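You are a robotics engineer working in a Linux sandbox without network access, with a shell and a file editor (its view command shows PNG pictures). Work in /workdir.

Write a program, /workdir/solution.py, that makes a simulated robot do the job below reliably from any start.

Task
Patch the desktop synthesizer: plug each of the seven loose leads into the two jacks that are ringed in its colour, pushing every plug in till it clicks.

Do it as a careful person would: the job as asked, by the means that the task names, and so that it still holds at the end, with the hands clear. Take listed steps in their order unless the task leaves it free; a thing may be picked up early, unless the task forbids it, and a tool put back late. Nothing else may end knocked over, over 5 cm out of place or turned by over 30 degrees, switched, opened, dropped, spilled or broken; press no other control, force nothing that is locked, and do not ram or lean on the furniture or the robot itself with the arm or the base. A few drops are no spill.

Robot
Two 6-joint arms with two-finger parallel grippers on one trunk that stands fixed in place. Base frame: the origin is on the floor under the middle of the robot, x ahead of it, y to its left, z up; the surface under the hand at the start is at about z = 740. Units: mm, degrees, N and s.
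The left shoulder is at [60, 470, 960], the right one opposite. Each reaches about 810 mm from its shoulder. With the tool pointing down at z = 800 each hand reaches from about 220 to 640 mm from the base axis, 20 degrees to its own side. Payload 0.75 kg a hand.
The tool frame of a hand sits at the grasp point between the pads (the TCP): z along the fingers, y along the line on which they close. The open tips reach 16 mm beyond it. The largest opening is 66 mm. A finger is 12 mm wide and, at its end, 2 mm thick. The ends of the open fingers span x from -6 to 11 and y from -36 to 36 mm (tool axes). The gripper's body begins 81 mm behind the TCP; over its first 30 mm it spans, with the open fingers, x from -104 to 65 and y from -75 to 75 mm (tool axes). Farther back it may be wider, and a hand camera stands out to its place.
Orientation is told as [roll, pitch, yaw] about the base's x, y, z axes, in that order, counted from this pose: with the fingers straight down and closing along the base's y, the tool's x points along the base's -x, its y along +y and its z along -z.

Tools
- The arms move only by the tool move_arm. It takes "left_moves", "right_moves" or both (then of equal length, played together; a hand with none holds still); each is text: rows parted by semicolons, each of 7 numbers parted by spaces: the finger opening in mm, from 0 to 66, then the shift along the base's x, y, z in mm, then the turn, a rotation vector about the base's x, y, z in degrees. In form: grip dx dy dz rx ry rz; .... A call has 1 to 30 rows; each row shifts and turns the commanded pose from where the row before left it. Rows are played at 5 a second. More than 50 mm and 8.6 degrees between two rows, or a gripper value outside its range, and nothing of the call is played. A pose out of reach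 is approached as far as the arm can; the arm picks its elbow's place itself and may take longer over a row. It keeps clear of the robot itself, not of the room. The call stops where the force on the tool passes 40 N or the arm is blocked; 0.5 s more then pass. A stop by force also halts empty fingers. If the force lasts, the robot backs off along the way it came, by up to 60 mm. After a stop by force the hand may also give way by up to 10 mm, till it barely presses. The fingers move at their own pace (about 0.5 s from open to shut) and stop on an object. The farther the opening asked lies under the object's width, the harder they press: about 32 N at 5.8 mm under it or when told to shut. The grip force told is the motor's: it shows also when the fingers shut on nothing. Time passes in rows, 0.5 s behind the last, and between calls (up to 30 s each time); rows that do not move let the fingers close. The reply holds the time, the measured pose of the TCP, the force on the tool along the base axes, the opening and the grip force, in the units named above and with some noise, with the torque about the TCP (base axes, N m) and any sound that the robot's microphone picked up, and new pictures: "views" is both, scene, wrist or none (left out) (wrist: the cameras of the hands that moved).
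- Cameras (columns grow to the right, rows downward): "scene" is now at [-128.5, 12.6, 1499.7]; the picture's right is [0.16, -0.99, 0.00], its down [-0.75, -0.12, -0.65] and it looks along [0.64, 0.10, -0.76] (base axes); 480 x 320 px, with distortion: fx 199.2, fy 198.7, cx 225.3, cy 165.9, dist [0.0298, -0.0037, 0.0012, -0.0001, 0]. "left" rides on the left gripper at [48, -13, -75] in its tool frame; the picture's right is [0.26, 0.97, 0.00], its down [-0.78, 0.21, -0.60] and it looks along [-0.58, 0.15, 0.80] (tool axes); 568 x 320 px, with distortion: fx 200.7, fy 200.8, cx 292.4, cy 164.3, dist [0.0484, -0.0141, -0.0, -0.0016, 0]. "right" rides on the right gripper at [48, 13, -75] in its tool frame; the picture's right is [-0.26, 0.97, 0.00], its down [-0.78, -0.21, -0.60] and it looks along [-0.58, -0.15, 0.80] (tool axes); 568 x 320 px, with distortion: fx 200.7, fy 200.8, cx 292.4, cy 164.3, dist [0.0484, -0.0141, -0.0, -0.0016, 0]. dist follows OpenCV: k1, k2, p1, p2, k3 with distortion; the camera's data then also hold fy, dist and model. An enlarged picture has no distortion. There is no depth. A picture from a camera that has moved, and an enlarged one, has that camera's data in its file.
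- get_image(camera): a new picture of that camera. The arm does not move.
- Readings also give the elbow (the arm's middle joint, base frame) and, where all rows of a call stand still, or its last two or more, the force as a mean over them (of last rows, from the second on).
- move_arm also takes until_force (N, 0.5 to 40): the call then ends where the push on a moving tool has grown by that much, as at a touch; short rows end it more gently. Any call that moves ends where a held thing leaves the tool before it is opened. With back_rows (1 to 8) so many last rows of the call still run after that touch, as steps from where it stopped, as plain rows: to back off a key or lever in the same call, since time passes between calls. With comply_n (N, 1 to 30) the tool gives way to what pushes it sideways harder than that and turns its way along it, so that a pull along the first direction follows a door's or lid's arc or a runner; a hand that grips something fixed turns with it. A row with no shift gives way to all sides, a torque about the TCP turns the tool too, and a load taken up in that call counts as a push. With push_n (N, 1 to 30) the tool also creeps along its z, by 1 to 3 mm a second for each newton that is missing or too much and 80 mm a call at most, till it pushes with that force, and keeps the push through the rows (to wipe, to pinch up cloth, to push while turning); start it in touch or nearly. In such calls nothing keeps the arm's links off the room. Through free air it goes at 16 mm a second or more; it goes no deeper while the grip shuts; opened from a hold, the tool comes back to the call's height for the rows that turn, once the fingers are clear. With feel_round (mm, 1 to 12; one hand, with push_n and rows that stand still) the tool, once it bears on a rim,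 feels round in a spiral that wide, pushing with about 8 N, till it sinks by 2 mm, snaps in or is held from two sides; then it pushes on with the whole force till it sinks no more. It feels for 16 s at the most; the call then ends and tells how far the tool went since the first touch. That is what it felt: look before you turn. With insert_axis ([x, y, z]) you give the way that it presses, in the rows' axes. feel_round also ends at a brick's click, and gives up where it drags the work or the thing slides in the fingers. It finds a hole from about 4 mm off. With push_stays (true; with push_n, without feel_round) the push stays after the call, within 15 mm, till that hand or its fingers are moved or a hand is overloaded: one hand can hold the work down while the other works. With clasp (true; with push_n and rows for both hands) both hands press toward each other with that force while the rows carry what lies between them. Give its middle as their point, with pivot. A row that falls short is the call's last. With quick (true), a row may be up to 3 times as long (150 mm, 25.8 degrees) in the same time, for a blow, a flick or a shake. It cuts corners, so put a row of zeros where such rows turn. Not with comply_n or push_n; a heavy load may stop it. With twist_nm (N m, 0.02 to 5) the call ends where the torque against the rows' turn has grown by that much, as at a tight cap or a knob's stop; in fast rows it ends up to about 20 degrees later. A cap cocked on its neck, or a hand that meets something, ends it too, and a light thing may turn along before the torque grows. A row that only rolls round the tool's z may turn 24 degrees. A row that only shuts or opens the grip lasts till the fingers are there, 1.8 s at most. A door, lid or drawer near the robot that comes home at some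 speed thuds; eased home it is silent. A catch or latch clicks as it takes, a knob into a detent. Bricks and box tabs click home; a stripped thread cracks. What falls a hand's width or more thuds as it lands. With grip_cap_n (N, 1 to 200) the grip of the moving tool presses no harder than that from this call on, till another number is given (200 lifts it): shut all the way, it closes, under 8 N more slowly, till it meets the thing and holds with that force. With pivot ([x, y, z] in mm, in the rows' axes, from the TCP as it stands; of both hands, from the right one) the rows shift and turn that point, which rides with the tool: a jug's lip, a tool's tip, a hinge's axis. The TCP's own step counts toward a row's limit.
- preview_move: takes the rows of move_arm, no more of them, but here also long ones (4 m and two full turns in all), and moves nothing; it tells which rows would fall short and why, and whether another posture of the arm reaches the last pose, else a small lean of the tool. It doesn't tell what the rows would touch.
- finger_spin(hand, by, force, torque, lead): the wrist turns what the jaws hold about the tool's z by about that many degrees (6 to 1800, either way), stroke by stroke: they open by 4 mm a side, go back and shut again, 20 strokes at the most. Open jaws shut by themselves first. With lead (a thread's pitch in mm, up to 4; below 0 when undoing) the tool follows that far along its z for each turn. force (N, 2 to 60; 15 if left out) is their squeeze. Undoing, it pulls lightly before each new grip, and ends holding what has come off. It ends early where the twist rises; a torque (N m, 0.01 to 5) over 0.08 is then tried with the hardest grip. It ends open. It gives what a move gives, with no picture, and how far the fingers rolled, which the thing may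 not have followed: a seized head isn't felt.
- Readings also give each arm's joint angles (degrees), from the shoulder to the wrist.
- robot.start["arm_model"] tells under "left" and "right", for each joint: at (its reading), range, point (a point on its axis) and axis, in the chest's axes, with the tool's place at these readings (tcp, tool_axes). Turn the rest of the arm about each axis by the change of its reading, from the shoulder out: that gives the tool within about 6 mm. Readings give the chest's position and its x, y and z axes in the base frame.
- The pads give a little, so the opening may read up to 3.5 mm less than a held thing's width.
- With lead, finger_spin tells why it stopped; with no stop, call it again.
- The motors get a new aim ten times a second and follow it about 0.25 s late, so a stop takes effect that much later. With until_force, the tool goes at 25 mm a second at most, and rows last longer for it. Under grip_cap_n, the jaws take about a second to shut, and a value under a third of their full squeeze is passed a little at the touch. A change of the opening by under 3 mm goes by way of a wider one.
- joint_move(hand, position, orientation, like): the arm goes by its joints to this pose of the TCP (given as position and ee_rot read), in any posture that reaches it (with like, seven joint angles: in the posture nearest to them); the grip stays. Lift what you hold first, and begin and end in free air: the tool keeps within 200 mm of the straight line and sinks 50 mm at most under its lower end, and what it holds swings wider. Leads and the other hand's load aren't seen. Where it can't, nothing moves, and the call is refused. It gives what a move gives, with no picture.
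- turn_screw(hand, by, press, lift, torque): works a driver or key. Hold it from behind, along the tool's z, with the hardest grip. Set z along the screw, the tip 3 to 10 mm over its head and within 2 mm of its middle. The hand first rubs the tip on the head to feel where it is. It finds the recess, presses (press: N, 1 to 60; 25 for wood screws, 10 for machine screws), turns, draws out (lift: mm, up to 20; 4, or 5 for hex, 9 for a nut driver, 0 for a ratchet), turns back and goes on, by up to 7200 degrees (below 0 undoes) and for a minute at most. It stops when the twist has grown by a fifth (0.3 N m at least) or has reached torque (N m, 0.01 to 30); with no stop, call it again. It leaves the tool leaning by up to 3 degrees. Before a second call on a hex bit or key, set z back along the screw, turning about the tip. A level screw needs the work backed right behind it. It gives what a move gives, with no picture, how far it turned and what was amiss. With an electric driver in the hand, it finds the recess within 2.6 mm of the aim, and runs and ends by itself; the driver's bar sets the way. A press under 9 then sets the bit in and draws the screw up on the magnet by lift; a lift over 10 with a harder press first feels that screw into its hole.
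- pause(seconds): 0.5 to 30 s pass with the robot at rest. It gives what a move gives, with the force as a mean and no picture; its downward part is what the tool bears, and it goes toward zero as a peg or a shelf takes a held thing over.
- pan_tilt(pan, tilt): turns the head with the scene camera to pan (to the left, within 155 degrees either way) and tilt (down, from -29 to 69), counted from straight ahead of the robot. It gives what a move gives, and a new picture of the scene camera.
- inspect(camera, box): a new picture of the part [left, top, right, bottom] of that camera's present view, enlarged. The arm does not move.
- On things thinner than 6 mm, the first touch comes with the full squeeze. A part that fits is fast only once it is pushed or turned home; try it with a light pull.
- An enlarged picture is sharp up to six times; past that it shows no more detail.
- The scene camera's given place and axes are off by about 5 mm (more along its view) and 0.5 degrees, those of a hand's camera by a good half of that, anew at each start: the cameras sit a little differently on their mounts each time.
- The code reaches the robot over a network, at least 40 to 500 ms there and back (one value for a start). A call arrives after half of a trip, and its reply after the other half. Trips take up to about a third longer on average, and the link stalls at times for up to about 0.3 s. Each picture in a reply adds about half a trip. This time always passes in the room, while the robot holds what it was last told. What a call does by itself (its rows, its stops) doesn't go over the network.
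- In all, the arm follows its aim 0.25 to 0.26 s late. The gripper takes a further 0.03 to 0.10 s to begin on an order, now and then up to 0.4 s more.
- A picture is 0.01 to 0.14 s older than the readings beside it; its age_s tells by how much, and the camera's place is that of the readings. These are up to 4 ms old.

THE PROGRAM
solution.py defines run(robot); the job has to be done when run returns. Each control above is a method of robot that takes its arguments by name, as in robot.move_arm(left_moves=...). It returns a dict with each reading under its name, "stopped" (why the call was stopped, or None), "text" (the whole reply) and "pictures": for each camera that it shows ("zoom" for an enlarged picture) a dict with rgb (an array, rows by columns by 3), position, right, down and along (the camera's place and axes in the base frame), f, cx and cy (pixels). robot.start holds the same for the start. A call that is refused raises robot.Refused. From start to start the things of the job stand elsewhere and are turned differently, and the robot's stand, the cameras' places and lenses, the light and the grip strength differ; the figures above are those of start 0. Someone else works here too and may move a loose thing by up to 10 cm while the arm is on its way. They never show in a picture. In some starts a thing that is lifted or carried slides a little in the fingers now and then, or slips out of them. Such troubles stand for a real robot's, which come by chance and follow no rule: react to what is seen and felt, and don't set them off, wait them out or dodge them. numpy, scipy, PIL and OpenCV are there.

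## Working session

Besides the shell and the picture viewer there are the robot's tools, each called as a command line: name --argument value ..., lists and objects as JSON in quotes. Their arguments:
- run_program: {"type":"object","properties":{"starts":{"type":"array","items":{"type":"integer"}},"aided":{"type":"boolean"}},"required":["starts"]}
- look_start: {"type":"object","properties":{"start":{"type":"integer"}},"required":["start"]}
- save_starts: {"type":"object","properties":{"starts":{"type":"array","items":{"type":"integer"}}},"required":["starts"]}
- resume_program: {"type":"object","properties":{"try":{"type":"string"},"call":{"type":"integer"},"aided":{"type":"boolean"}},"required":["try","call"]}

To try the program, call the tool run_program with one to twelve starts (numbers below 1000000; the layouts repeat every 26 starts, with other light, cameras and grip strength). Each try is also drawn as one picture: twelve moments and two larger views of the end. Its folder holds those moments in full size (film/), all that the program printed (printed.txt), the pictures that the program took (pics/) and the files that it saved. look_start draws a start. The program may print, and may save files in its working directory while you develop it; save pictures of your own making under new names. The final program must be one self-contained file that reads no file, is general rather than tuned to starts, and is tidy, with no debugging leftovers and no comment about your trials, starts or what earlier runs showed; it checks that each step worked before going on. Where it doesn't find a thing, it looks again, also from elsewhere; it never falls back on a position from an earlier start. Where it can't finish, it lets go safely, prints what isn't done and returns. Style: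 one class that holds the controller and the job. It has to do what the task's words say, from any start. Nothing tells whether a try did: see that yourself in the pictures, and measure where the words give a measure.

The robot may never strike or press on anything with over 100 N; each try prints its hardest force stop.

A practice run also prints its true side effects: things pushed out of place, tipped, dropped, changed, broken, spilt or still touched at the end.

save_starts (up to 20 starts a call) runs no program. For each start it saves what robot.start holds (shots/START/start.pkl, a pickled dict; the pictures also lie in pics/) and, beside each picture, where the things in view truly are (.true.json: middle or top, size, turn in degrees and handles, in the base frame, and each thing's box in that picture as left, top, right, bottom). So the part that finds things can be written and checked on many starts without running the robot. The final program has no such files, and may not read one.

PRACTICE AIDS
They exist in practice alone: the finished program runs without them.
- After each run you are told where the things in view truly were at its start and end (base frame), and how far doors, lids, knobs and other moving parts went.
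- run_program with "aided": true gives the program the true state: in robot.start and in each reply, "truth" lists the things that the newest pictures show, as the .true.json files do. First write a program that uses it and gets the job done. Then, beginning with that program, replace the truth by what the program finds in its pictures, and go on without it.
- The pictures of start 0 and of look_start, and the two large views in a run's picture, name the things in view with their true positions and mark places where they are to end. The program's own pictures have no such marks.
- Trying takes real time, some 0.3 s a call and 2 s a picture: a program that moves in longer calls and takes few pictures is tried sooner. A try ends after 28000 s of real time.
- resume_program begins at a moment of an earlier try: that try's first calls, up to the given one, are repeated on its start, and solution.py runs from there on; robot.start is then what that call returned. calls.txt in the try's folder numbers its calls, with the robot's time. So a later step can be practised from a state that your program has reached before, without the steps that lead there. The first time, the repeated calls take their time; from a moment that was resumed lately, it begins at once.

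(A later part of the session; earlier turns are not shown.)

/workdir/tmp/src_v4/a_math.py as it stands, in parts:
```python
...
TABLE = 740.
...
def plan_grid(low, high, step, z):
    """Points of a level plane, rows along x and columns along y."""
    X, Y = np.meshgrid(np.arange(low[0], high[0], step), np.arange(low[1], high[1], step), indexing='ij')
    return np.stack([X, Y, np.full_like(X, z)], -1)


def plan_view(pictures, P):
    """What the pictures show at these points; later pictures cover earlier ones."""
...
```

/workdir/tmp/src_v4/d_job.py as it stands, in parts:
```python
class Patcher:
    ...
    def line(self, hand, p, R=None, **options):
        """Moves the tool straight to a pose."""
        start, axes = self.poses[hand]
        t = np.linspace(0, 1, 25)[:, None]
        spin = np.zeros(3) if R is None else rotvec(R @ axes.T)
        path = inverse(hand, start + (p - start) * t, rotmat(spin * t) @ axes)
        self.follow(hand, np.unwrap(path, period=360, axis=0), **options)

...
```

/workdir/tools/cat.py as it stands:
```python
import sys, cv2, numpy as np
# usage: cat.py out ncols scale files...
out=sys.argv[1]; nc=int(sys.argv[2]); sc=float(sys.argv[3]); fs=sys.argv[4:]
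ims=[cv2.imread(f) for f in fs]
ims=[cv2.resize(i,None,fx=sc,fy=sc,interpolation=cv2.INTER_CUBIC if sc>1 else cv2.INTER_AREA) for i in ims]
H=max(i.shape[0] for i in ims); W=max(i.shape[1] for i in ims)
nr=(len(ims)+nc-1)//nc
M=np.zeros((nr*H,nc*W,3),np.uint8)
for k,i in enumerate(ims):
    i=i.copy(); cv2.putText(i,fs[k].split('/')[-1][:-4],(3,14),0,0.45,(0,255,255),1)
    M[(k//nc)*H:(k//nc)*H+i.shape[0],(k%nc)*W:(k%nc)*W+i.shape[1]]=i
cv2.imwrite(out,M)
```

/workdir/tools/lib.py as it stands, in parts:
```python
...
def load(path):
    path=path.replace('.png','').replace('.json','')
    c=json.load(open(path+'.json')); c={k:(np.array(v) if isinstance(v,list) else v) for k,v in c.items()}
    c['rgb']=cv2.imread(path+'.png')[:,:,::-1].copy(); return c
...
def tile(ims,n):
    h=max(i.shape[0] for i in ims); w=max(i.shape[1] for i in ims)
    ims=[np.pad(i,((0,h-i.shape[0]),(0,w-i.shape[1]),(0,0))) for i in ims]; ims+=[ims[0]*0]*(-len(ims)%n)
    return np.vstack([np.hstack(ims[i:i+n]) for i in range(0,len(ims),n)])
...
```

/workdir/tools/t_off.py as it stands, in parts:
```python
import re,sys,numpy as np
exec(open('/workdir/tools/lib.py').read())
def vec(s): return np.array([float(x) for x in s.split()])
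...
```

View /workdir/tmp/a.png

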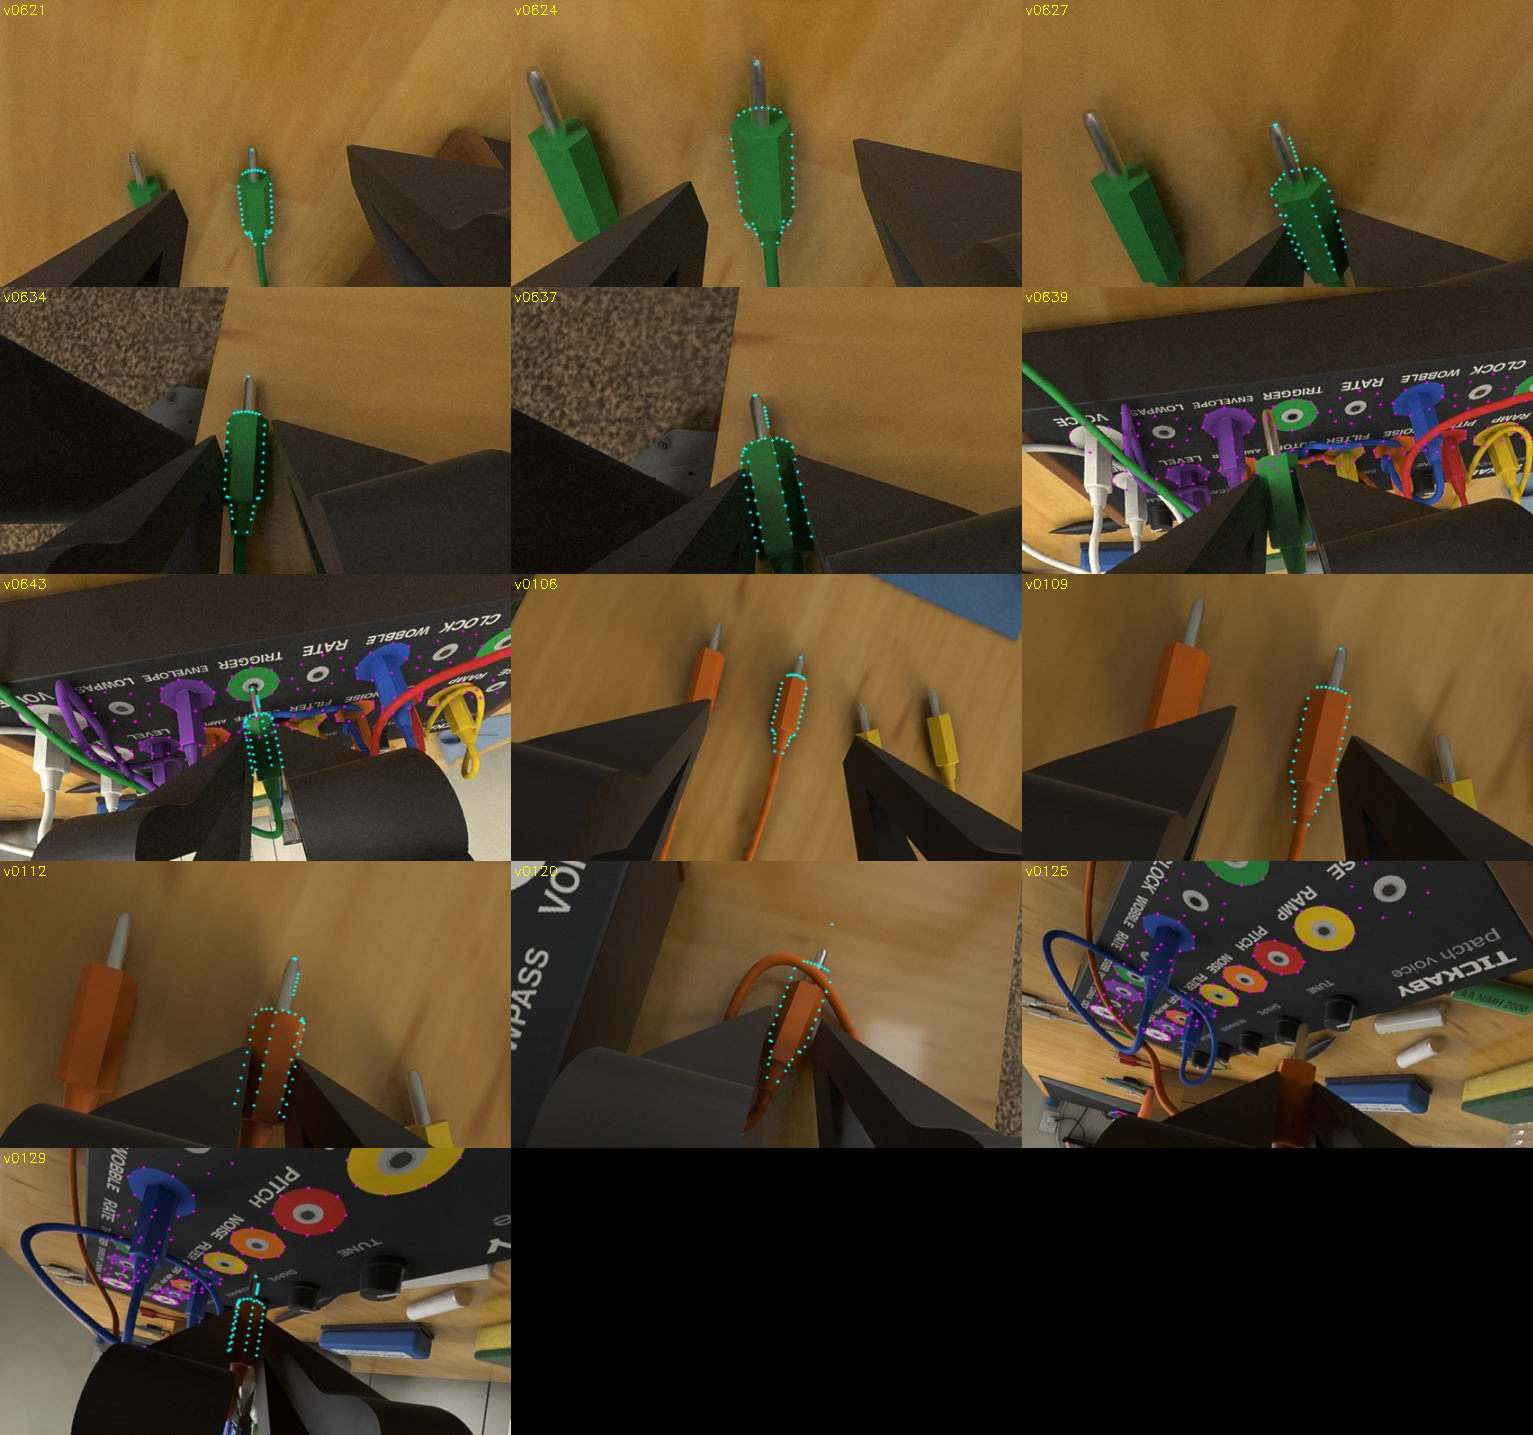

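```bash
cd /workdir && cat > tools/t_land.py <<'EOF'
import re,sys,numpy as np
np.set_printoptions(precision=1,suppress=True,linewidth=200)
def vec(s): return np.array([float(x) for x in s.replace(',',' ').split()])
for run in sys.argv[1:]:
    L=open(run+'/out.txt').read().split('\n'); print('##',run)
    for i,l in enumerate(L):
        if 'PLAN' in l: hand=l.split()[3]; jack=re.search(r'jack (\w+)',l)[1]; via='via' in l; n=0
        if 'azimuth' in l: g=vec(re.search(r'glide \[(.*?)\]',l)[1])
        if ' held ' in l and 'gap' in L[i-1]: held=re.search(r'held (\[.*?\]) pitch (\S+) count (\d+)',l)
        if 'push 7.0' in l:
            m=[vec(re.search(r'miss \[(.*?)\]',L[k])[1]) for k in range(i-4,i) if ' miss [' in L[k]][-3:]
            P=[];k=i; ok=False
            while 'push' in L[k] or 'heard' in L[k]:
                if 'push' in L[k]: P.append(vec(re.search(r'\[(.*?)\]',L[k])[1]))
                else: ok='snap' in L[k]
                k+=1
            ok=ok or 'snap' in L[i-1]
            n+=1
            if n<=2: print(l[:4],hand[0],f'{jack:>2}','V' if via else ' ',n,'g',g[:2],'m',*m,'| p7',P[0],'last',P[-1],len(P),'OK' if ok else '--', held[1],held[2],held[3])
EOF
python3 tools/t_land.py runs/026_start*
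```

```text
## runs/026_start0
  51 r 14 V 1 g [-0.3 -0.9] m [-0.  -1.3 -0.4] [ 0.4 -0.6  0.5] [1.4 0.3 1.5] | p7 [ 2.5  2.  -0.7] last [ 2.5  1.9 -1.1] 2 -- [-3.2 -0.1 -3.2] 8.7 56
  61 r 14 V 2 g [-0.3 -0.9] m [-0.4 -0.7 -0.4] [0.2 0.3 0.2] [ 0.5 -0.5  1.5] | p7 [ 2.1  1.4 -0.5] last [ 2.1  1.4 -0.5] 2 -- [-3.2 -0.1 -3.2] 8.7 56
 109 r  3 V 1 g [-0.8 -0.4] m [-1.  -0.3 -0.4] [ 0.5 -0.1 -0.3] [-1.1 -0.5 -0.1] | p7 [-0.8 -0.2 -7.2] last [ -2.1  -0.7 -14.2] 2 OK [ 3.6 -0.1 -0.1] 2.41 63
 150 l 12 V 1 g [-0.3  0.9] m [0.5 0.2 1.2] [ 0.3 -0.3 -1.4] [-0.6 -0.   2. ] | p7 [ 0.3 -2.  -0.7] last [ 0.3 -1.7 -0.8] 2 -- [-2.4 -0.1  2.6] 14.14 62
 160 l 12 V 2 g [-0.3  0.9] m [ 0.2  0.2 -0. ] [0.8 0.3 1.5] [-0.1  1.4 -0.2] | p7 [ 0.1  1.9 -6.8] last [  0.4   2.2 -12.5] 3 OK [-2.4 -0.1  2.6] 14.14 62
 191 r 15   1 g [-0.8 -0.3] m [0.7 0.8 2.1] [ 1.5 -1.3  0.1] [-0.  -0.1 -0.5] | p7 [ 1.4  0.4 -2.8] last [ 1.2  0.1 -3. ] 2 -- [-2.6  0.  -0.3] -6.3 60
 201 r 15   2 g [-0.8 -0.3] m [-2.  -1.1  0.7] [0.6 1.4 1.1] [-0.2  1.5  1.6] | p7 [ 2.6  2.4 -0.8] last [ 2.5  2.5 -0.8] 2 -- [-2.6  0.  -0.3] -6.3 60
 283 l 10 V 1 g [-0.9  0.3] m [0.3 0.1 0.2] [-0.5  1.5 -1.1] [-0.6 -1.2  0.6] | p7 [-0.1 -0.2 -7.7] last [ -0.6   0.  -14.3] 2 OK [-0.3 -0.   0.1] 0.31 64
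 334 r 13   1 g [-0.8 -0.3] m [-1.9 -1.  -2. ] [1.  0.9 0.3] [0.1 0.6 1.1] | p7 [ 1.9  1.4 -1.3] last [ 2.   1.4 -1.4] 2 -- [-0.6  0.1 -0.7] 0.95 57
 344 r 13   2 g [-0.8 -0.3] m [-1.2 -0.6  0.4] [-0.1 -0.5  0.9] [-1.4  0.6  0.9] | p7 [-0.4 -0.7 -7. ] last [ -0.9  -0.5 -12.7] 3 OK [-0.6  0.1 -0.7] 0.95 57
 387 l  6 V 1 g [-0.2  0.9] m [-0.5  0.7  0.3] [0.8 0.9 0.5] [ 1.3 -0.1  1.8] | p7 [ 1.6 -1.8 -0.7] last [  0.6  -0.8 -14.1] 3 OK [2.7 0.1 2.7] 9.03 55
 418 r 16   1 g [-0.3 -0.8] m [ 0.3 -0.5  0.4] [ 0.3 -1.2 -1.9] [-0.7  1.1  1.8] | p7 [ 0.1  2.3 -0.8] last [-0.4  2.  -1. ] 2 -- [-1.4  0.2 -0.8] 2.16 58
 428 r 16   2 g [-0.3 -0.8] m [ 0.5 -0.   1.1] [ 0.3 -0.1 -0.1] [ 0.5 -1.   1.2] | p7 [ 0.7 -1.3 -4.9] last [ -0.2  -2.7 -13.7] 2 OK [-1.4  0.2 -0.8] 2.16 58
 482 r 17   1 g [-0.3 -0.8] m [ 0.4 -0.5  0.1] [ 0.3 -0.9  0.2] [-0.1 -0.2  0.7] | p7 [-0.6 -0.6 -6.8] last [ -1.7  -2.2 -14. ] 2 OK [-0.4 -0.2  0.6] 5.08 62
 520 r  8 V 1 g [-0.9 -0.2] m [ 0.5 -0.6  0.3] [ 0.5 -0.3  0. ] [-0.1 -0.9  0.8] | p7 [-0.7 -1.1 -7.1] last [ -1.9  -1.3 -14.4] 3 OK [-0.1 -0.1  0.1] 4.08 59
 576 r  0   1 g [-0.7 -0.5] m [-1.1 -0.4  1. ] [ 0.3 -1.  -0.6] [-0.4 -0.1  0.2] | p7 [ 0.4 -0.4 -7.8] last [  0.1  -0.5 -13.9] 2 OK [-1.1 -0.   2.1] 16.07 66
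 606 l 11   1 g [-0.9  0.1] m [ 0.7 -0.   1.2] [-0.7 -1.2 -0. ] [-0.5 -0.2 -0.2] | p7 [-0.4  0.1 -6.6] last [ -2.4   0.4 -13.7] 2 OK [1.4 0.  0.9] -2.89 60
 647 r  5 V 1 g [-0.9 -0.3] m [-1.2 -1.2 -0.7] [-0.9  0.1  0.2] [1.3 0.  0.9] | p7 [ 2.3 -0.7 -3.6] last [ 0.3 -0.5 -9.8] 5 -- [-6.2  0.   0.9] 11.15 59
 660 r  5 V 2 g [-0.9 -0.3] m [-0.6 -0.5  1.4] [ 0.3 -1.2  0.3] [-0.7  0.7  0.3] | p7 [ 0.7  1.7 -3. ] last [ 0.7  1.7 -3.2] 2 -- [-6.2  0.   0.9] 11.15 59
 744 r  5   1 g [-0.9  0.2] m [-0.5 -0.4 -1.3] [-0.   1.2  1.2] [-1.4  0.2  0.3] | p7 [-0.6 -0.6 -7.6] last [ -2.   -0.1 -13.8] 2 OK [-1.   0.1 -0.7] 3.52 60
 782 r  1 V 1 g [-0.8 -0.5] m [ 1.4 -0.2 -0.9] [-0.4 -1.5  0.3] [-0.4  2.1  1.5] | p7 [ 1.6  3.7 -0.3] last [ 1.8  3.9 -0.5] 2 -- [-0.3 -0.1 -0.3] 3.87 60
 792 r  1 V 2 g [-0.8 -0.5] m [-0.5 -0.8 -0.9] [-0.5  2.6 -0.4] [ 0.5 -0.   0.8] | p7 [-0.1 -0.2 -7.4] last [ -1.7  -1.1 -14.1] 2 OK [-0.3 -0.1 -0.3] 3.87 60
## runs/026_start14
  36 r 14   1 g [-0.9 -0.1] m [-0.5 -0.1 -1.3] [ 0.1 -0.7 -0.1] [-0.1 -0.6  0.7] | p7 [-1.7  0.2 -7.9] last [ -1.9  -0.1 -14. ] 2 OK [-1.6  0.5 -2.2] 0.65 63
  62 r  3   1 g [-0.3 -0.8] m [ 0.9 -0.5  1.6] [ 0.4 -1.2 -1. ] [-1.2 -0.2  0.5] | p7 [-0.7 -0.4 -5.5] last [ -0.7  -2.3 -14.5] 3 OK [ 3.   0.8 -4.5] 3.17 52
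 101 l 12 V 1 g [-0.2  0.9] m [ 0.8  0.3 -0.7] [-0.8  0.4 -0.1] [ 0.3  0.2 -0.1] | p7 [ 0.4  1.4 -9.3] last [  1.    0.9 -15.5] 3 OK [ 1.8 -0.7 -5.7] 3.16 50
 167 r 15   1 g [-0.5 -0.8] m [-1.1  0.1  0.3] [-0.4 -1.3  0.6] [-0.1 -0.8  0.2] | p7 [-0.3 -0.2 -7. ] last [ -1.   -1.1 -13.8] 2 OK [-0.9  0.1  0.3] 2.35 67
 194 l 10   1 g [-0.8  0.4] m [ 0.2  1.  -0.2] [-0.4 -0.7 -0.9] [0.9 0.5 1. ] | p7 [ 2.6 -0.8 -1.5] last [ -1.3   1.2 -14.7] 3 OK [ 0.  -0.  -1.2] 1.47 59
 246 r 13   1 g [-0.9 -0.2] m [-1.   0.4  0.1] [ 0.7  0.8 -0.8] [-0.3 -1.3  0.9] | p7 [-0.4 -0.3 -4.5] last [ -2.1  -0.8 -13.9] 3 OK [-2.3 -0.   0. ] 6.79 54
 284 r 16 V 1 g [-0.5 -0.8] m [-1.1 -1.1  0.3] [ 0.2 -0.5  0.6] [ 0.1 -0.8  0.2] | p7 [-0.7 -0.1 -7. ] last [ -1.3  -1.4 -13.8] 2 OK [-0.7 -0.1  0.2] 3.87 59
 310 r  6   1 g [-0.5 -0.8] m [-0.5 -0.3  0.1] [-0.3  0.5  0.1] [-0.4 -0.5  0.2] | p7 [-1.1 -0.9 -7.7] last [ -1.3  -1.3 -13.9] 2 OK [-2.   0.  -0.7] 1.16 56
 364 r 17   1 g [-0.6 -0.7] m [-1.6 -0.4  0.6] [ 0.3  0.3 -0.7] [ 0.4 -1.2  0.8] | p7 [ 1.3 -0.4 -1.4] last [ -1.9  -2.7 -14. ] 3 OK [ 0.7 -0.1  1.1] 2.24 61
 391 r  8   1 g [-0.5 -0.8] m [-0.7 -0.4 -0. ] [ 0.   0.3 -0.5] [-0.8  0.3  0.1] | p7 [ 0.9  0.8 -3.1] last [  0.4  -2.1 -14.5] 5 -- [-1.9  0.9  0.7] 9.92 48
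 404 r  8   2 g [-0.5 -0.8] m [-1.5 -1.1 -2.3] [-0.3 -0.1  1.9] [ 0.8 -1.2  0.1] | p7 [-0.  -1.7 -6.3] last [  0.7  -1.9 -14.3] 5 -- [-1.9  0.9  0.7] 9.92 48
 475 r  0 V 1 g [-0.8 -0.3] m [-0.4  0.4  0.3] [ 0.  -0.7 -0.4] [-0.5  0.8  0.9] | p7 [ 0.1 -1.5 -8. ] last [ -0.7  -1.6 -13.7] 2 OK [6.1 0.4 1.3] 1.32 62
 511 l 11 V 1 g [-0.9  0.2] m [ 0.9  1.1 -0.6] [ 0.1 -0.5 -0.5] [-0.9 -1.3  2.1] | p7 [ 0.5  0.9 -8.7] last [ -0.5   0.9 -14.7] 2 OK [ 3.3 -0.3 -0.6] 1.15 71
 550 r  5 V 1 g [-0.8  0.4] m [-0.1  0.7  0.7] [-0.1  0.5 -0.7] [1.1 0.2 2. ] | p7 [ 0.1 -0.9 -6.8] last [ -1.3   0.1 -14.1] 3 OK [0.1 0.1 1.6] 13.64 64
 579 r  1   1 g [-0.8 -0.3] m [-0.5  0.6 -1.4] [ 0.1 -0.7  0.9] [-0.7 -0.7 -0.6] | p7 [ 0.3 -0.7 -7.2] last [ -1.   -1.3 -13.3] 2 OK [-0.1  0.3  3.6] 1.33 66
## runs/026_start5
  46 r 14   1 g [-0.8 -0.3] m [0.4 1.5 0.3] [ 0.8 -0.9  1.5] [-0.8 -0.9 -0.8] | p7 [-2.  -1.6 -8.8] last [ -2.2  -1.6 -13.8] 2 OK [-0.   1.  -3.3] 1.54 62
  84 l  3 V 1 g [-0.2  0.9] m [-1.2 -0.3  0.1] [0.1 0.9 0.2] [0.4 0.6 0. ] | p7 [ 0.   1.  -6.8] last [ -0.2   2.5 -13.4] 2 OK [ 0.8 -0.8  5. ] 2.43 73
 115 l 12   1 g [-0.2  0.9] m [-0.6 -0.3 -0.6] [ 0.7 -0.2 -0.4] [-0.1 -0.1  1.2] | p7 [-0.4 -0.7 -6.2] last [ -0.7   0.9 -13. ] 2 OK [ 0.  -0.2  2.1] -0.22 57
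 145 l 15   1 g [-0.9  0.3] m [-2.6 -0.6  0.7] [2.3 1.2 0.1] [0.5 0.1 1.5] | p7 [ 0.   0.5 -7.5] last [ -0.4   0.6 -13.1] 2 OK [0.9 0.1 1.5] -3.36 69
 196 l 10 V 1 g [-0.3  0.9] m [-0.5  0.2  0.8] [-0.2 -1.7  0.1] [0.2 0.5 0.2] | p7 [-1.1  1.7 -7.4] last [ -1.7   3.2 -14. ] 2 OK [0.4 0.  0.6] 18.42 60
 226 l 13   1 g [-0.9 -0.2] m [1.2 0.6 0.8] [-0.4 -0.9  0.7] [-0.9 -0.4  1.1] | p7 [ 0.1  1.1 -6.9] last [ -3.7  -1.4 -12.6] 4 OK [ 0.5 -0.   1.7] 3.54 62
 269 l  6 V 1 g [-0.7  0.5] m [-0.2  0.2  0.5] [-0.3  0.4  1. ] [0.3 0.4 0. ] | p7 [ 1.1  0.2 -7.3] last [  0.1   0.7 -12.9] 2 OK [ 1.1 -0.2 -0.5] 1.79 57
 307 r 16 V 1 g [-0.8 -0.3] m [ 0.1  0.5 -0. ] [ 1.1 -0.6 -0.7] [-0.4 -0.6  0.1] | p7 [-0.3 -0.7 -6.4] last [ -1.4  -1.1 -12.4] 2 OK [-0.1  0.9 -2.8] 2.0 58
 349 r 17 V 1 g [-0.3 -0.9] m [ 0.6 -0.1 -0.3] [-0.6  0.9  0.1] [-0.2  0.1  0.7] | p7 [-0.3  0.4 -6. ] last [ -0.2  -1.9 -13.8] 3 OK [ 2.  -0.1  1.4] 9.16 72
 380 r  8   1 g [-0.9 -0.3] m [-1.4  0.1  0.9] [-0.5  0.9 -0.6] [ 0.7  0.  -0.6] | p7 [ 1.7  0.2 -6. ] last [  1.2  -0.1 -14.5] 3 OK [-5.4  0.6 -1.3] -5.3 54
 511 r  5 V 1 g [-0.9  0.2] m [-1.2  0.   0.7] [-0.4  0.1  0. ] [-1.5  0.8  0.5] | p7 [-0.6  0.1 -7.4] last [ -1.7   1.2 -13.1] 3 OK [ 0.2 -0.1  3.2] 14.06 62
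 550 r  1 V 1 g [-0.7 -0.5] m [-0.4  0.6 -1.1] [ 0.5 -1.2  0.4] [-0.8 -0.6 -0.3] | p7 [ 0.4 -0.6 -8.2] last [ -0.8  -1.3 -13.5] 2 OK [0.5 0.1 3.9] -6.49 63
## runs/026_start9
  60 r 14   1 g [-0.3 -0.8] m [-0.7  0.4  0.4] [-0.7  0.4  0.1] [-0.5  0.5  1.1] | p7 [-0.2 -0.2 -7.5] last [ -0.   -1.2 -13.5] 2 OK [-2.6  0.2 -3.8] -1.22 51
  90 l  3   1 g [-0.2  0.9] m [ 0.2 -0.5  0.2] [ 1.2 -0.1  0.3] [-0.3 -0.   1.3] | p7 [ 0.3 -1.2 -1.1] last [ -0.3   1.9 -13. ] 3 OK [-0.1 -0.7 -4.2] 0.73 61
 133 l 12 V 1 g [-0.2  0.9] m [ 0.3 -1.   0.6] [-0.3 -0.6  0.5] [ 0.4  0.6 -0.2] | p7 [-0.1  0.9 -6.2] last [ 0.6  0.8 -7.5] 5 -- [  2.3  -1.9 -11.9] -7.3 32
 146 l 12 V 2 g [-0.2  0.9] m [-1.   0.1  0.5] [ 0.6 -0.4  0.2] [ 0.3 -0.5 -1.2] | p7 [ 1.5 -0.8 -3.3] last [ 1.6 -0.7 -3.4] 2 -- [  2.3  -1.9 -11.9] -7.3 32
 239 r 15 V 1 g [-0.3 -0.8] m [-0.8 -0.8 -1. ] [ 0.7  1.2 -0.1] [ 0.7 -0.2  0.1] | p7 [-0.2  0.4 -7.3] last [  0.1  -0.5 -14.7] 3 OK [-7.9  0.1  1.5] -4.35 57
 279 l 12 V 1 g [-0.3  0.9] m [-0.2 -0.9  0.3] [-1.1 -0.   1.6] [ 1.4 -1.   4.9] | p7 [ 2.7 -2.8  3.3] last [ 2.8 -2.8  3.3] 2 -- [-0.3 -0.2 -0.4] -0.32 74
 289 l 12 V 2 g [-0.3  0.9] m [-0.7 -0.1  1.2] [ 0.9  0.1 -1. ] [0.7 0.8 2.2] | p7 [ 1.2 -0.5  0.7] last [ 1.3 -0.4  0.6] 2 -- [-0.3 -0.2 -0.4] -0.32 74
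 330 l 10   1 g [-0.3  0.8] m [ 0.5 -2.   0.2] [ 0.1 -0.4 -0.2] [-0.6  0.4  0.2] | p7 [-1.1  0.9 -7.3] last [ -1.    1.8 -12.8] 2 OK [-1.1 -0.1 -0.9] 0.63 63
 368 l 13 V 1 g [-0.9 -0.1] m [ 0.3 -0.8  1.2] [-0.1 -1.5  0.8] [-1.4 -0.7  0.2] | p7 [-3.5 -0.7 -9.4] last [ -4.2  -1.4 -13.4] 2 OK [ 8.7  0.6 -0.2] -1.35 84
 409 l  6 V 1 g [-0.8  0.5] m [-2.5 -2.2  0.4] [2.9 1.6 0.6] [-0.6 -0.2  0.2] | p7 [-0.   0.4 -6.7] last [ -1.1   1.  -12.9] 2 OK [-1.6 -0.2  2. ] 11.48 65
 439 r 16   1 g [-0.3 -0.8] m [-0.4  0.1  0.1] [ 0.3 -1.2  0.6] [ 0.  -1.1  0. ] | p7 [-0.8 -0.9 -8.1] last [ -0.8  -2.3 -14.3] 2 OK [-1.  -0.1 -0.1] 2.34 57
 480 r 17 V 1 g [-0.3 -0.8] m [-0.9  0.6 -1.3] [-0.6 -0.5  0.8] [ 1.2 -0.6  1.2] | p7 [-0.1  1.1 -7.4] last [ -0.    0.1 -13.8] 2 OK [-0.5 -0.1  2.6] 14.76 58
 510 r  8   1 g [-0.9 -0.2] m [-1.3  0.  -0.5] [-0.5  1.   0.6] [ 0.4 -1.6  0. ] | p7 [ 2.  -0.2 -4.8] last [ -0.   -0.8 -13.6] 4 OK [-1.8  0.6 -1.3] -4.95 49
 566 r  0   1 g [-0.8 -0.5] m [-0.2 -0.2 -0.6] [-0.2 -0.1  0.6] [-0.2 -0.4  0.4] | p7 [ 0.1 -0.6 -8.5] last [ -0.   -0.8 -14.5] 2 OK [0.2 0.3 0.5] 10.09 56
 596 l 11   1 g [-0.8  0.3] m [ 0.3 -0.7 -1. ] [-0.8 -1.5 -0.1] [-0.   0.6  0.8] | p7 [-0.6  1.5 -6.9] last [ -1.3   1.4 -13. ] 2 OK [ 2.6 -0.3 -0.3] 0.84 68
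 645 r  5 V 1 g [-0.9  0.2] m [-0.4 -0.1 -1.7] [ 0.8  0.5 -0. ] [-0.9 -0.3 -0.6] | p7 [-0.4 -0.4 -7.1] last [ -1.1  -0.1 -13.8] 2 OK [ 1.4  0.3 -0.3] -0.61 54
 675 r  1   1 g [-0.8 -0.5] m [-1.  -0.8 -0.8] [-0.6  1.   0.7] [-0.6  0.1  1.1] | p7 [-2.2 -0.6 -8.2] last [ -2.1  -0.7 -14.3] 2 OK [ 1.2 -0.1 -1.4] 4.87 67
```

```bash
cd /workdir && cp solution.py tmp/sol_026.py && cat > solution.py <<'EOF'
import cv2
def run(robot):
    for k, box in enumerate(([60, 40, 420, 280], [200, 100, 380, 220], [140, 120, 260, 200], [240, 120, 360, 200])):
        cv2.imwrite(f'q{k}.jpg', robot.inspect(camera='scene', box=box)['pictures']['zoom']['rgb'][:, :, ::-1])
    for cam in ('right', 'left'):
        cv2.imwrite(f'q{cam}.jpg', robot.get_image(camera=cam)['pictures'][cam]['rgb'][:, :, ::-1])
EOF
```

```text
(no output)
```

resume_program --try "026_start5" --call 406

```text
start 5: the program ran to its end; ended at 523 s after 6 calls; force stops 0; side effects: voice red a is still touched; picture: runs/027_start5/film.png
truly, at the start (base frame, mm): red bay lead middle [388.0, -447.0, 744.0]; red jack plug middle [312.0, -495.0, 745.0], turned 162.0 degrees; red jack plug middle [299.0, -457.0, 745.0], turned 176.0 degrees; yellow bay lead middle [404.0, 297.0, 751.0]; yellow jack plug middle [486.0, 332.0, 745.0], turned -22.0 degrees; yellow jack plug middle [492.0, 293.0, 745.0], turned -41.0 degrees; green bay lead middle [485.0, -210.0, 750.0]; green jack plug middle [415.0, -266.0, 745.0], turned 173.0 degrees; green jack plug middle [398.0, -230.0, 745.0], turned 174.0 degrees; blue bay lead middle [296.0, -73.0, 744.0]; blue jack plug middle [256.0, 7.0, 745.0], turned 66.0 degrees; blue jack plug middle [295.0, 17.0, 745.0], turned 79.0 degrees; purple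 bay lead middle [263.0, 182.0, 743.0]; purple jack plug middle [347.0, 213.0, 745.0], turned -6.0 degrees; purple jack plug middle [353.0, 174.0, 745.0], turned 4.0 degrees; orange bay lead middle [338.0, 253.0, 748.0]
truly, at the end (base frame, mm): red bay lead middle [224.0, -231.0, 687.0]; red jack plug middle [275.0, -287.0, 772.0], turned -180.0 degrees; yellow bay lead middle [412.0, 39.0, 809.0]; green bay lead middle [485.0, -210.0, 750.0]; green jack plug middle [415.0, -266.0, 745.0], turned 173.0 degrees; green jack plug middle [398.0, -230.0, 745.0], turned 174.0 degrees; blue bay lead middle [369.0, -17.0, 798.0]; purple bay lead middle [360.0, -93.0, 803.0]; purple jack plug middle [365.0, -74.0, 792.0], turned -4.0 degrees; purple jack plug middle [405.0, -106.0, 793.0], turned -5.0 degrees; orange bay lead middle [389.0, -12.0, 806.0]; orange jack plug middle [407.0, -76.0, 792.0], turned 124.0 degrees; white bay lead middle [355.0, -138.0, 795.0]; white jack plug middle [362.0, -134.0, 792.0], turned 46.0 degrees; white jack plug middle [404.0, -136.0, 792.0], turned 75.0 degrees; desktop volume knob middle [448.0, -139.0, 788.0], turned to 210.0 degrees (shut 0.0, open 270.0)
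truly, parts that move: desktop volume knob turns from 0 (shut) to 270 (open) degrees: 210 at the start, 210 to 210 on the way, 210 at the end
```

```bash
cd /workdir && cp tmp/sol_026.py solution.py && python3 tools/cat.py tmp/a.png 3 0.9 runs/027_start5/q[0-3].jpg runs/027_start5/qright.jpg
```

```text
(no output)
```

View /workdir/tmp/a.png

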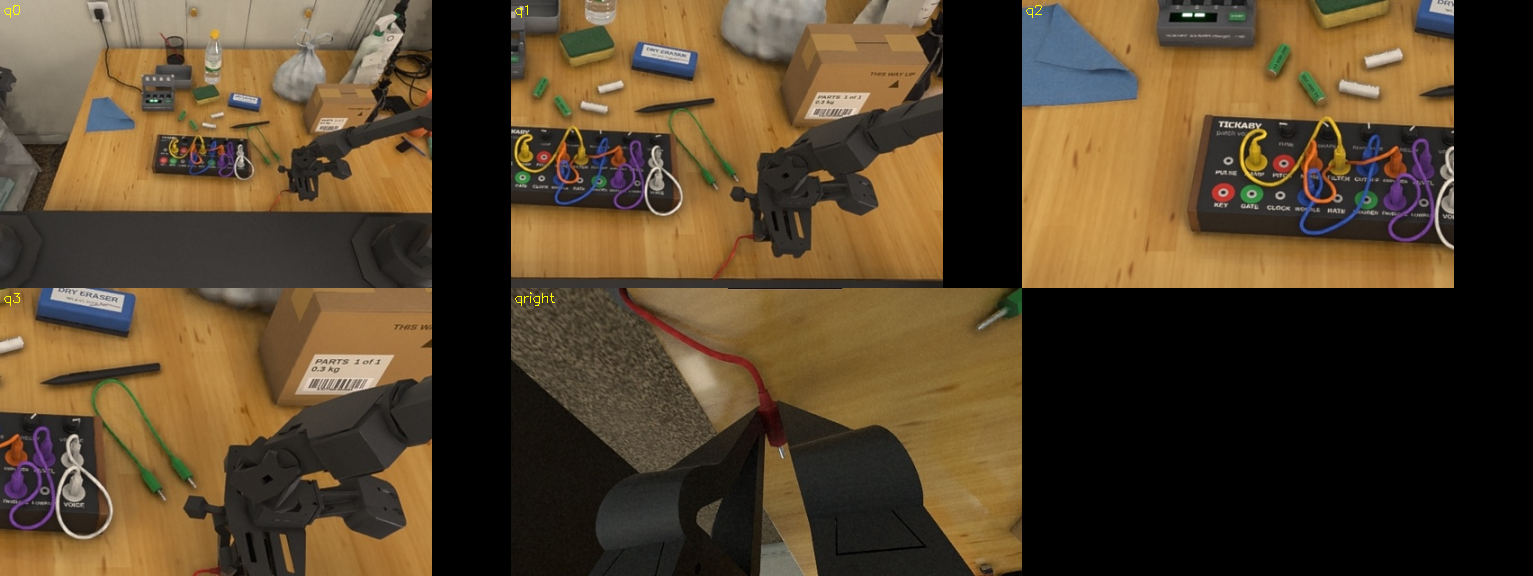

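```bash
cd /workdir && cat tools/lib.py | head -60; ls shots | tr '\n' ' '; cat tools/t_plan.py | head -70
```

```text
import sys,pickle,glob,time,json
for f in ('a_math','b_kin','c_see'): exec(open(f'/workdir/src/{f}.py').read())
np.set_printoptions(precision=2,suppress=True,linewidth=200)
def load(path):
    path=path.replace('.png','').replace('.json','')
    c=json.load(open(path+'.json')); c={k:(np.array(v) if isinstance(v,list) else v) for k,v in c.items()}
    c['rgb']=cv2.imread(path+'.png')[:,:,::-1].copy(); return c
def pose_of(r,h): return np.array(r[h+'_position'],float), Rotation.from_euler('xyz',r[h+'_ee_rot'],degrees=True).as_matrix()@TOOL_DOWN
def tile(ims,n):
    h=max(i.shape[0] for i in ims); w=max(i.shape[1] for i in ims)
    ims=[np.pad(i,((0,h-i.shape[0]),(0,w-i.shape[1]),(0,0))) for i in ims]; ims+=[ims[0]*0]*(-len(ims)%n)
    return np.vstack([np.hstack(ims[i:i+n]) for i in range(0,len(ims),n)])
def notes(run):
    out=[]; f=open(f'/workdir/runs/{run}/notes.pkl','rb')
    while True:
        try: kind,call,k=pickle.load(f)
        except EOFError: return out
        for key in ('picture','side'):
            if key in k: k[key]['rgb']=cv2.imdecode(k[key]['rgb'],1)
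        out.append((kind,call,k))
0 1 10 11 12 13 14 15 16 17 18 19 2 20 21 22 23 24 25 3 4 5 6 7 8 9 import sys,pickle,time
exec(open('/workdir/solution.py').read())
def say(*a):
    if 'seen' not in a[0]: print(*[round(float(x), 2) if isinstance(x, (float, np.floating)) else x for x in a])
def draw_plan(*a): pass
for s in map(int,sys.argv[1:]):
    S=pickle.load(open(f'runs/015_start{s}/survey.pkl','rb'))
    class Rb: start=pickle.load(open(f'shots/{s}/start.pkl','rb'))
    J=Patcher(Rb); J.scene=S['scene']; J.survey=lambda *a:S['tiles']
    print('=====',s); J.read_panel()
    names=J.order(); print(names)
    J.track_panel(); J.read_ground(S["tiles"])
    cv2.imwrite(f'tmp/g{s}.png',(J.ground[1][::-1,::-1]*255).astype(np.uint8))
    found=J.loose_plugs(S['tiles'],*WORKSPACE,names)
    P,bare=J.ground; view=plan_view(S['tiles'],P)
    for n in names:
        plugs=found[n]; print(n,len(plugs))
        for step in range(5):
            if not J.open_jacks(n) or not plugs: break
            t=time.time(); p=min(J.plans(n,plugs),key=lambda p:p.cost); show(p)
            if not np.isfinite(p.cost): break
            rest=[q for q in plugs if q is not p.plug]
            if p.hang: rest=[Plug(p.place.middle-LAID_SPAN*heading(p.place.yaw),wrap(p.place.yaw+180))]
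            if p.jack is None: plugs=rest+[p.place]
            else: J.seated.add(p.jack); plugs=rest
        m=cv2.dilate((lead_map(view,J.palette,n)[...,0]>0.2).astype(np.uint8),np.ones((7,7)))
        m[:8]=0
        if n!='white': bare[m>0]=1
    print('t',time.time()-t)
```

```bash
cd /workdir && cat > tools/t_edge.py <<'EOF'
exec(open('/workdir/tools/lib.py').read())
ims=[]
for s in range(26):
    st=pickle.load(open(f'shots/{s}/start.pkl','rb')); pic=st['pictures']['scene']
    P=plan_grid((180,-720),(680,560),3.4,TABLE)
    v=plan_view([pic],P)[::-1,::-1,::-1].astype(np.uint8).copy()
    for x in (200,300,400,500): cv2.line(v,(0,int((680-x)/3.4)),(8,int((680-x)/3.4)),(255,255,255))
    cv2.putText(v,str(s),(10,14),0,0.5,(0,255,255)); ims.append(v)
cv2.imwrite('tmp/a.png',tile(ims,4))
EOF
python3 tools/t_edge.py
```

```text
(no output)
```

View /workdir/tmp/a.png

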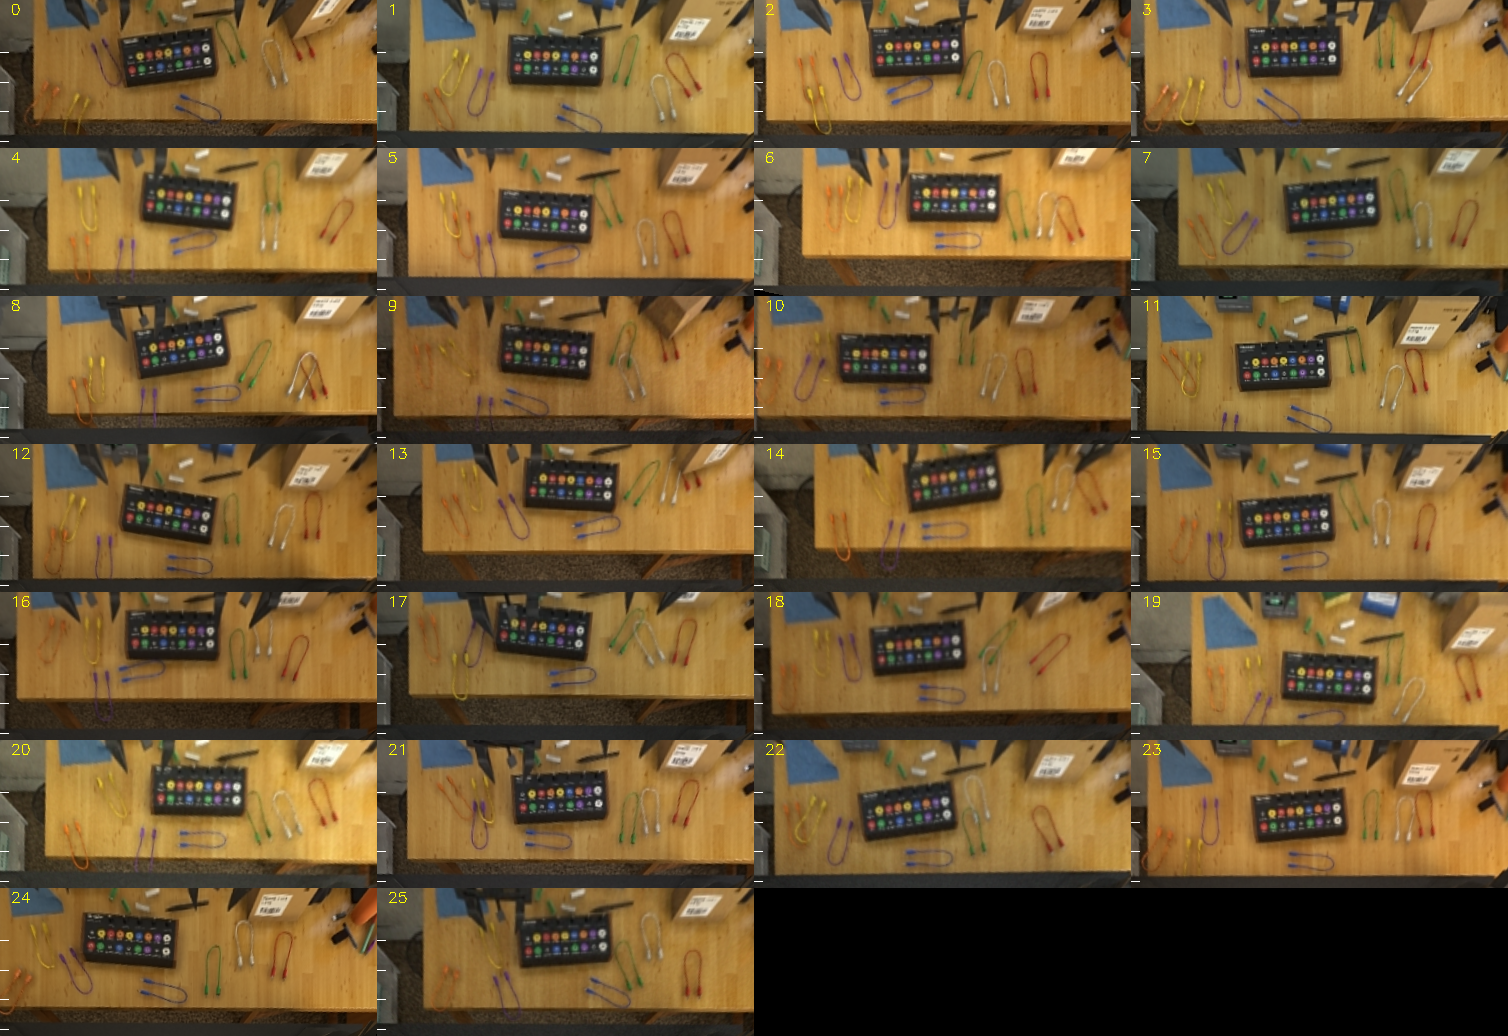

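```bash
cd /workdir && awk '$1>=24 && $1<=36' runs/026_start9/out.txt | cut -c1-250 | grep -v "seen\|track"; awk '$1>=108 && $1<=146' runs/026_start14/out.txt | cut -c1-200 | grep -v "track"; grep -n "lead:" runs/026_start14/out.txt; awk '$1>=540 && $1<=550' runs/026_start0/out.txt | cut -c1-170; python3 tools/cat.py tmp/a.png 3 0.9 runs/026_start9/v00[23]*.jpg runs/026_start14/v01[123]*.jpg runs/026_start14/s010*.jpg runs/026_start14/s01[12]*.jpg
```

```text
  24  PLAN 0.37 left (315,114)@70 [ 40. 180.   0.   0.] jack 14 | pick 0.1 trail 0.0 seat [0.3 0.5]
  26     miss [ 1.3  2.7 -0.8] [-68.6  50.3  67.   25.4  94.6  35.8] [-5.6, 11.4, 1.8]
  28    spot [328.9 119.6 743.9] 67.25 pitch 8.66 agree 0.93 mount [0. 0. 0.]
  29     miss [ 0.8  1.1 -0.5] [-66.1  54.5  67.3  26.5  89.6  36. ] [-5.1, 10.5, 3.6]
  31    spot [326.9 121.2 742.3] 69.15 pitch -2.99 agree 0.92 mount [ 1.9 -3.7  2.1]
  31    exact [-0.6  0.1  2.1] pitch -0.77 count 89
  31    offset [11.5  7.  -0.9]
  32     miss [ 0.  -0.5 10.6] [-65.9  55.7  68.   27.   87.9  35.2] [-3.9, -0.2, 15.9]
  32 TEXT time: 22.5 | left_position: [321.8, 106.4, 761.6] | left_ee_rot: [0.4, 40.4, -109.8] | left_ft_force: [-3.9, -0.2, 15.9] | left_wrist_torque: [0.11, 0.31, 0.06] | left_finger_gap: 19.6 | left_grip_force: 1.7 | left_joint angles: [65.9, 55.7
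  33     miss [  1.3   1.5 -17.2] [-67.5  25.3  77.5  26.9  85.6  34.5] [3.2, -5.8, -1.7]
  34 == blue t=26.8 real=42 seated=[]
 108   seen orange [(0.67, array([429.,  86., 745.]), 120), (0.43, array([594., -87., 745.]), -83), (0.39, array([577., -37., 745.]), 110), (0.34, array([481.,  31., 745.]), -21), (0.31, array([ 585.,
 108  PLAN 5.04 left (429,86)@120 [-15.   0.   0. -12.] jack None via (393,-6)@98 [-15.   0.   0.   0.]  | pick 2.0 reach 0.0 travel 0.0 lay 0.0 turn inf bare 0.1 move 0.7 pass 1.7 seat inf
 110     miss [-0.4 -0.8  0.2] [ -43.9   39.7   78.5   -9.4   48.7 -146.4] [-6.4, 6.8, 2.2]
 113     miss [ 4.4  1.9 -1.4] [ -43.    19.9   83.3   -9.8   49.3 -145.7] [-0.6, -1.2, -5.0]
 114 == orange t=187.9 real=365 seated=[3, 12, 14]
 116   seen orange [(0.64, array([429.,  85., 745.]), 120), (0.45, array([595., -87., 745.]), -82), (0.39, array([577., -38., 745.]), 110), (0.35, array([482.,  31., 745.]), -20), (0.32, array([ 586.,
 116  PLAN 5.11 left (429,85)@120 [  0. 180.   0.   0.] jack None via (389,19)@98 [  0. 180.   0.   0.]  | pick 2.0 reach 0.0 travel 0.0 lay 0.0 turn inf bare 0.4 move 0.5 pass 1.7 seat inf
 118     miss [2.  1.8 0.2] [-46.8  41.2  75.2   0.1  63.6  12.8] [-7.6, 7.5, 1.3]
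 120    spot [413.6  88.4 756.2] 98.07 pitch 9.54 agree 0.95 mount [-0.8 -0.6 -1.9]
 121     miss [0.6 0.2 1.2] [-47.4  44.8  73.4  -0.2  61.9  26.6] [-7.7, 8.1, 2.1]
 123    spot [413.7  87.7 755.1] 96.76 pitch 13.77 agree 0.95 mount [-0.8 -0.6 -1.9]
 123    exact [-0.9 -0.8 -3.1] pitch 6.99 count 58
 123    offset [-14.4   0.8   7.1]
 124     miss [-0.8  0.  -0. ] [-47.8  50.2  68.6  -0.2  61.4  26.4] [-8.0, 9.3, 2.7]
 125    gap 6.3
 127     miss [-1.5 -3.3 -2.6] [-48.1  22.6  76.7  -0.5  61.   26.3] [1.2, -2.1, -4.2]
 128 == orange t=210.6 real=415 seated=[3, 12, 14]
 130   seen orange [(0.99, array([419.,  93., 745.]), 140), (0.45, array([596., -87., 745.]), -90), (0.36, array([586., -34., 745.]), 100), (0.36, array([592., -55., 745.]), -70)]
 130  PLAN 6.26 left (419,93)@140 [  0. 180.   0.  12.] jack None via (378,-8)@98 [  0. 180. -12.   0.]  | pick 2.4 reach 0.0 travel 0.0 lay 0.6 turn inf bare 0.1 move 0.8 pass 1.8 seat inf
 132     miss [-0.2  1.3  0. ] [-49.   38.5  79.4   0.1  62.1 -21.2] [-7.3, 8.0, 1.7]
 134    spot [406.7  91.7 753.7] 125.39 pitch 13.86 agree 0.87 mount [-0.8 -0.6 -2.1]
 135     miss [ 1.7  0.3 -0.4] [-47.8  44.3  75.2   0.   60.5  -5.6] [-7.8, 8.3, 1.3]
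 137    spot [408.1  91.9 750.2] 124.73 pitch 13.21 agree 0.87 mount [-0.7 -0.5 -2.2]
 137    exact [-0.6 -0.7 -2.3] pitch 11.02 count 75
 137    offset [-9.2 -1.7  2.8]
 138     miss [ 0.8  0.  -0.2] [-47.3  49.8  70.5  -0.   59.9  -5. ] [-7.4, 7.0, 2.4]
 139    gap 9.1
 140    held [ 2.1 -0.1  4.9] pitch 16.12 count 57 needed 25 angle 73.66 
 141     miss [-4.5 -1.5  1. ] [-62.2  55.5  53.8  12.4  67.1  15.6] [-6.4, 13.4, 2.0]
 142     miss [-0.  -0.1 -0.4] [-61.7  58.2  54.7  12.8  63.6  14.5] [0.1, -1.7, 3.2]
 144     miss [-1.3 -1.  -5.8] [-62.4  31.2  64.4  13.2  63.8  14.1] [0.7, -1.2, -3.9]
 145 == orange t=238.7 real=447 seated=[3, 12, 14]
116:orange lead: the plug is not where it was seen
130:orange lead: the fingers do not hold the plug
 540     miss [1.1 0.1 2.1] [  0.7  29.4 114.   15.3  23.8 141.7] [-0.1, -0.4, 13.5]
 541    gap 10.5
 542    held [ 3.3 -0.6 -3.5] pitch 1.66 count 48 needed 25 angle 103.34 
 543     miss [-1.9 -2.2  6.5] [  0.3 -25.9 111.8  14.5  23.9 142.5] [0.3, -0.2, -4.5]
 544     miss [-0.9  0.7  0.8] [59.9  8.5 74.8 26.3 33.6 88.7] [-4.1, -8.4, -5.8]
 545     miss [-2.6 -1.7 -0.8] [ 27.8  21.1 122.7  26.5  33.5  88.3] [-1.5, 0.1, 2.7]
 546     miss [-1.  -1.   8.6] [ 27.   26.  122.3  30.3  30.2  83.6] [-15.8, -11.3, 33.6]
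 547    STOP stopped in row 1 (right hand): the force on the tool passed its limit at 51 N (the reading
 549     miss [ 1.  -0.3  8.1] [ 25.7 -18.4 132.9  30.1  30.4  84. ] [4.1, 1.3, 0.3]
 550 == red t=680.6 real=1632 seated=[3, 6, 8, 10, 12, 13, 14, 15, 16, 17]
```

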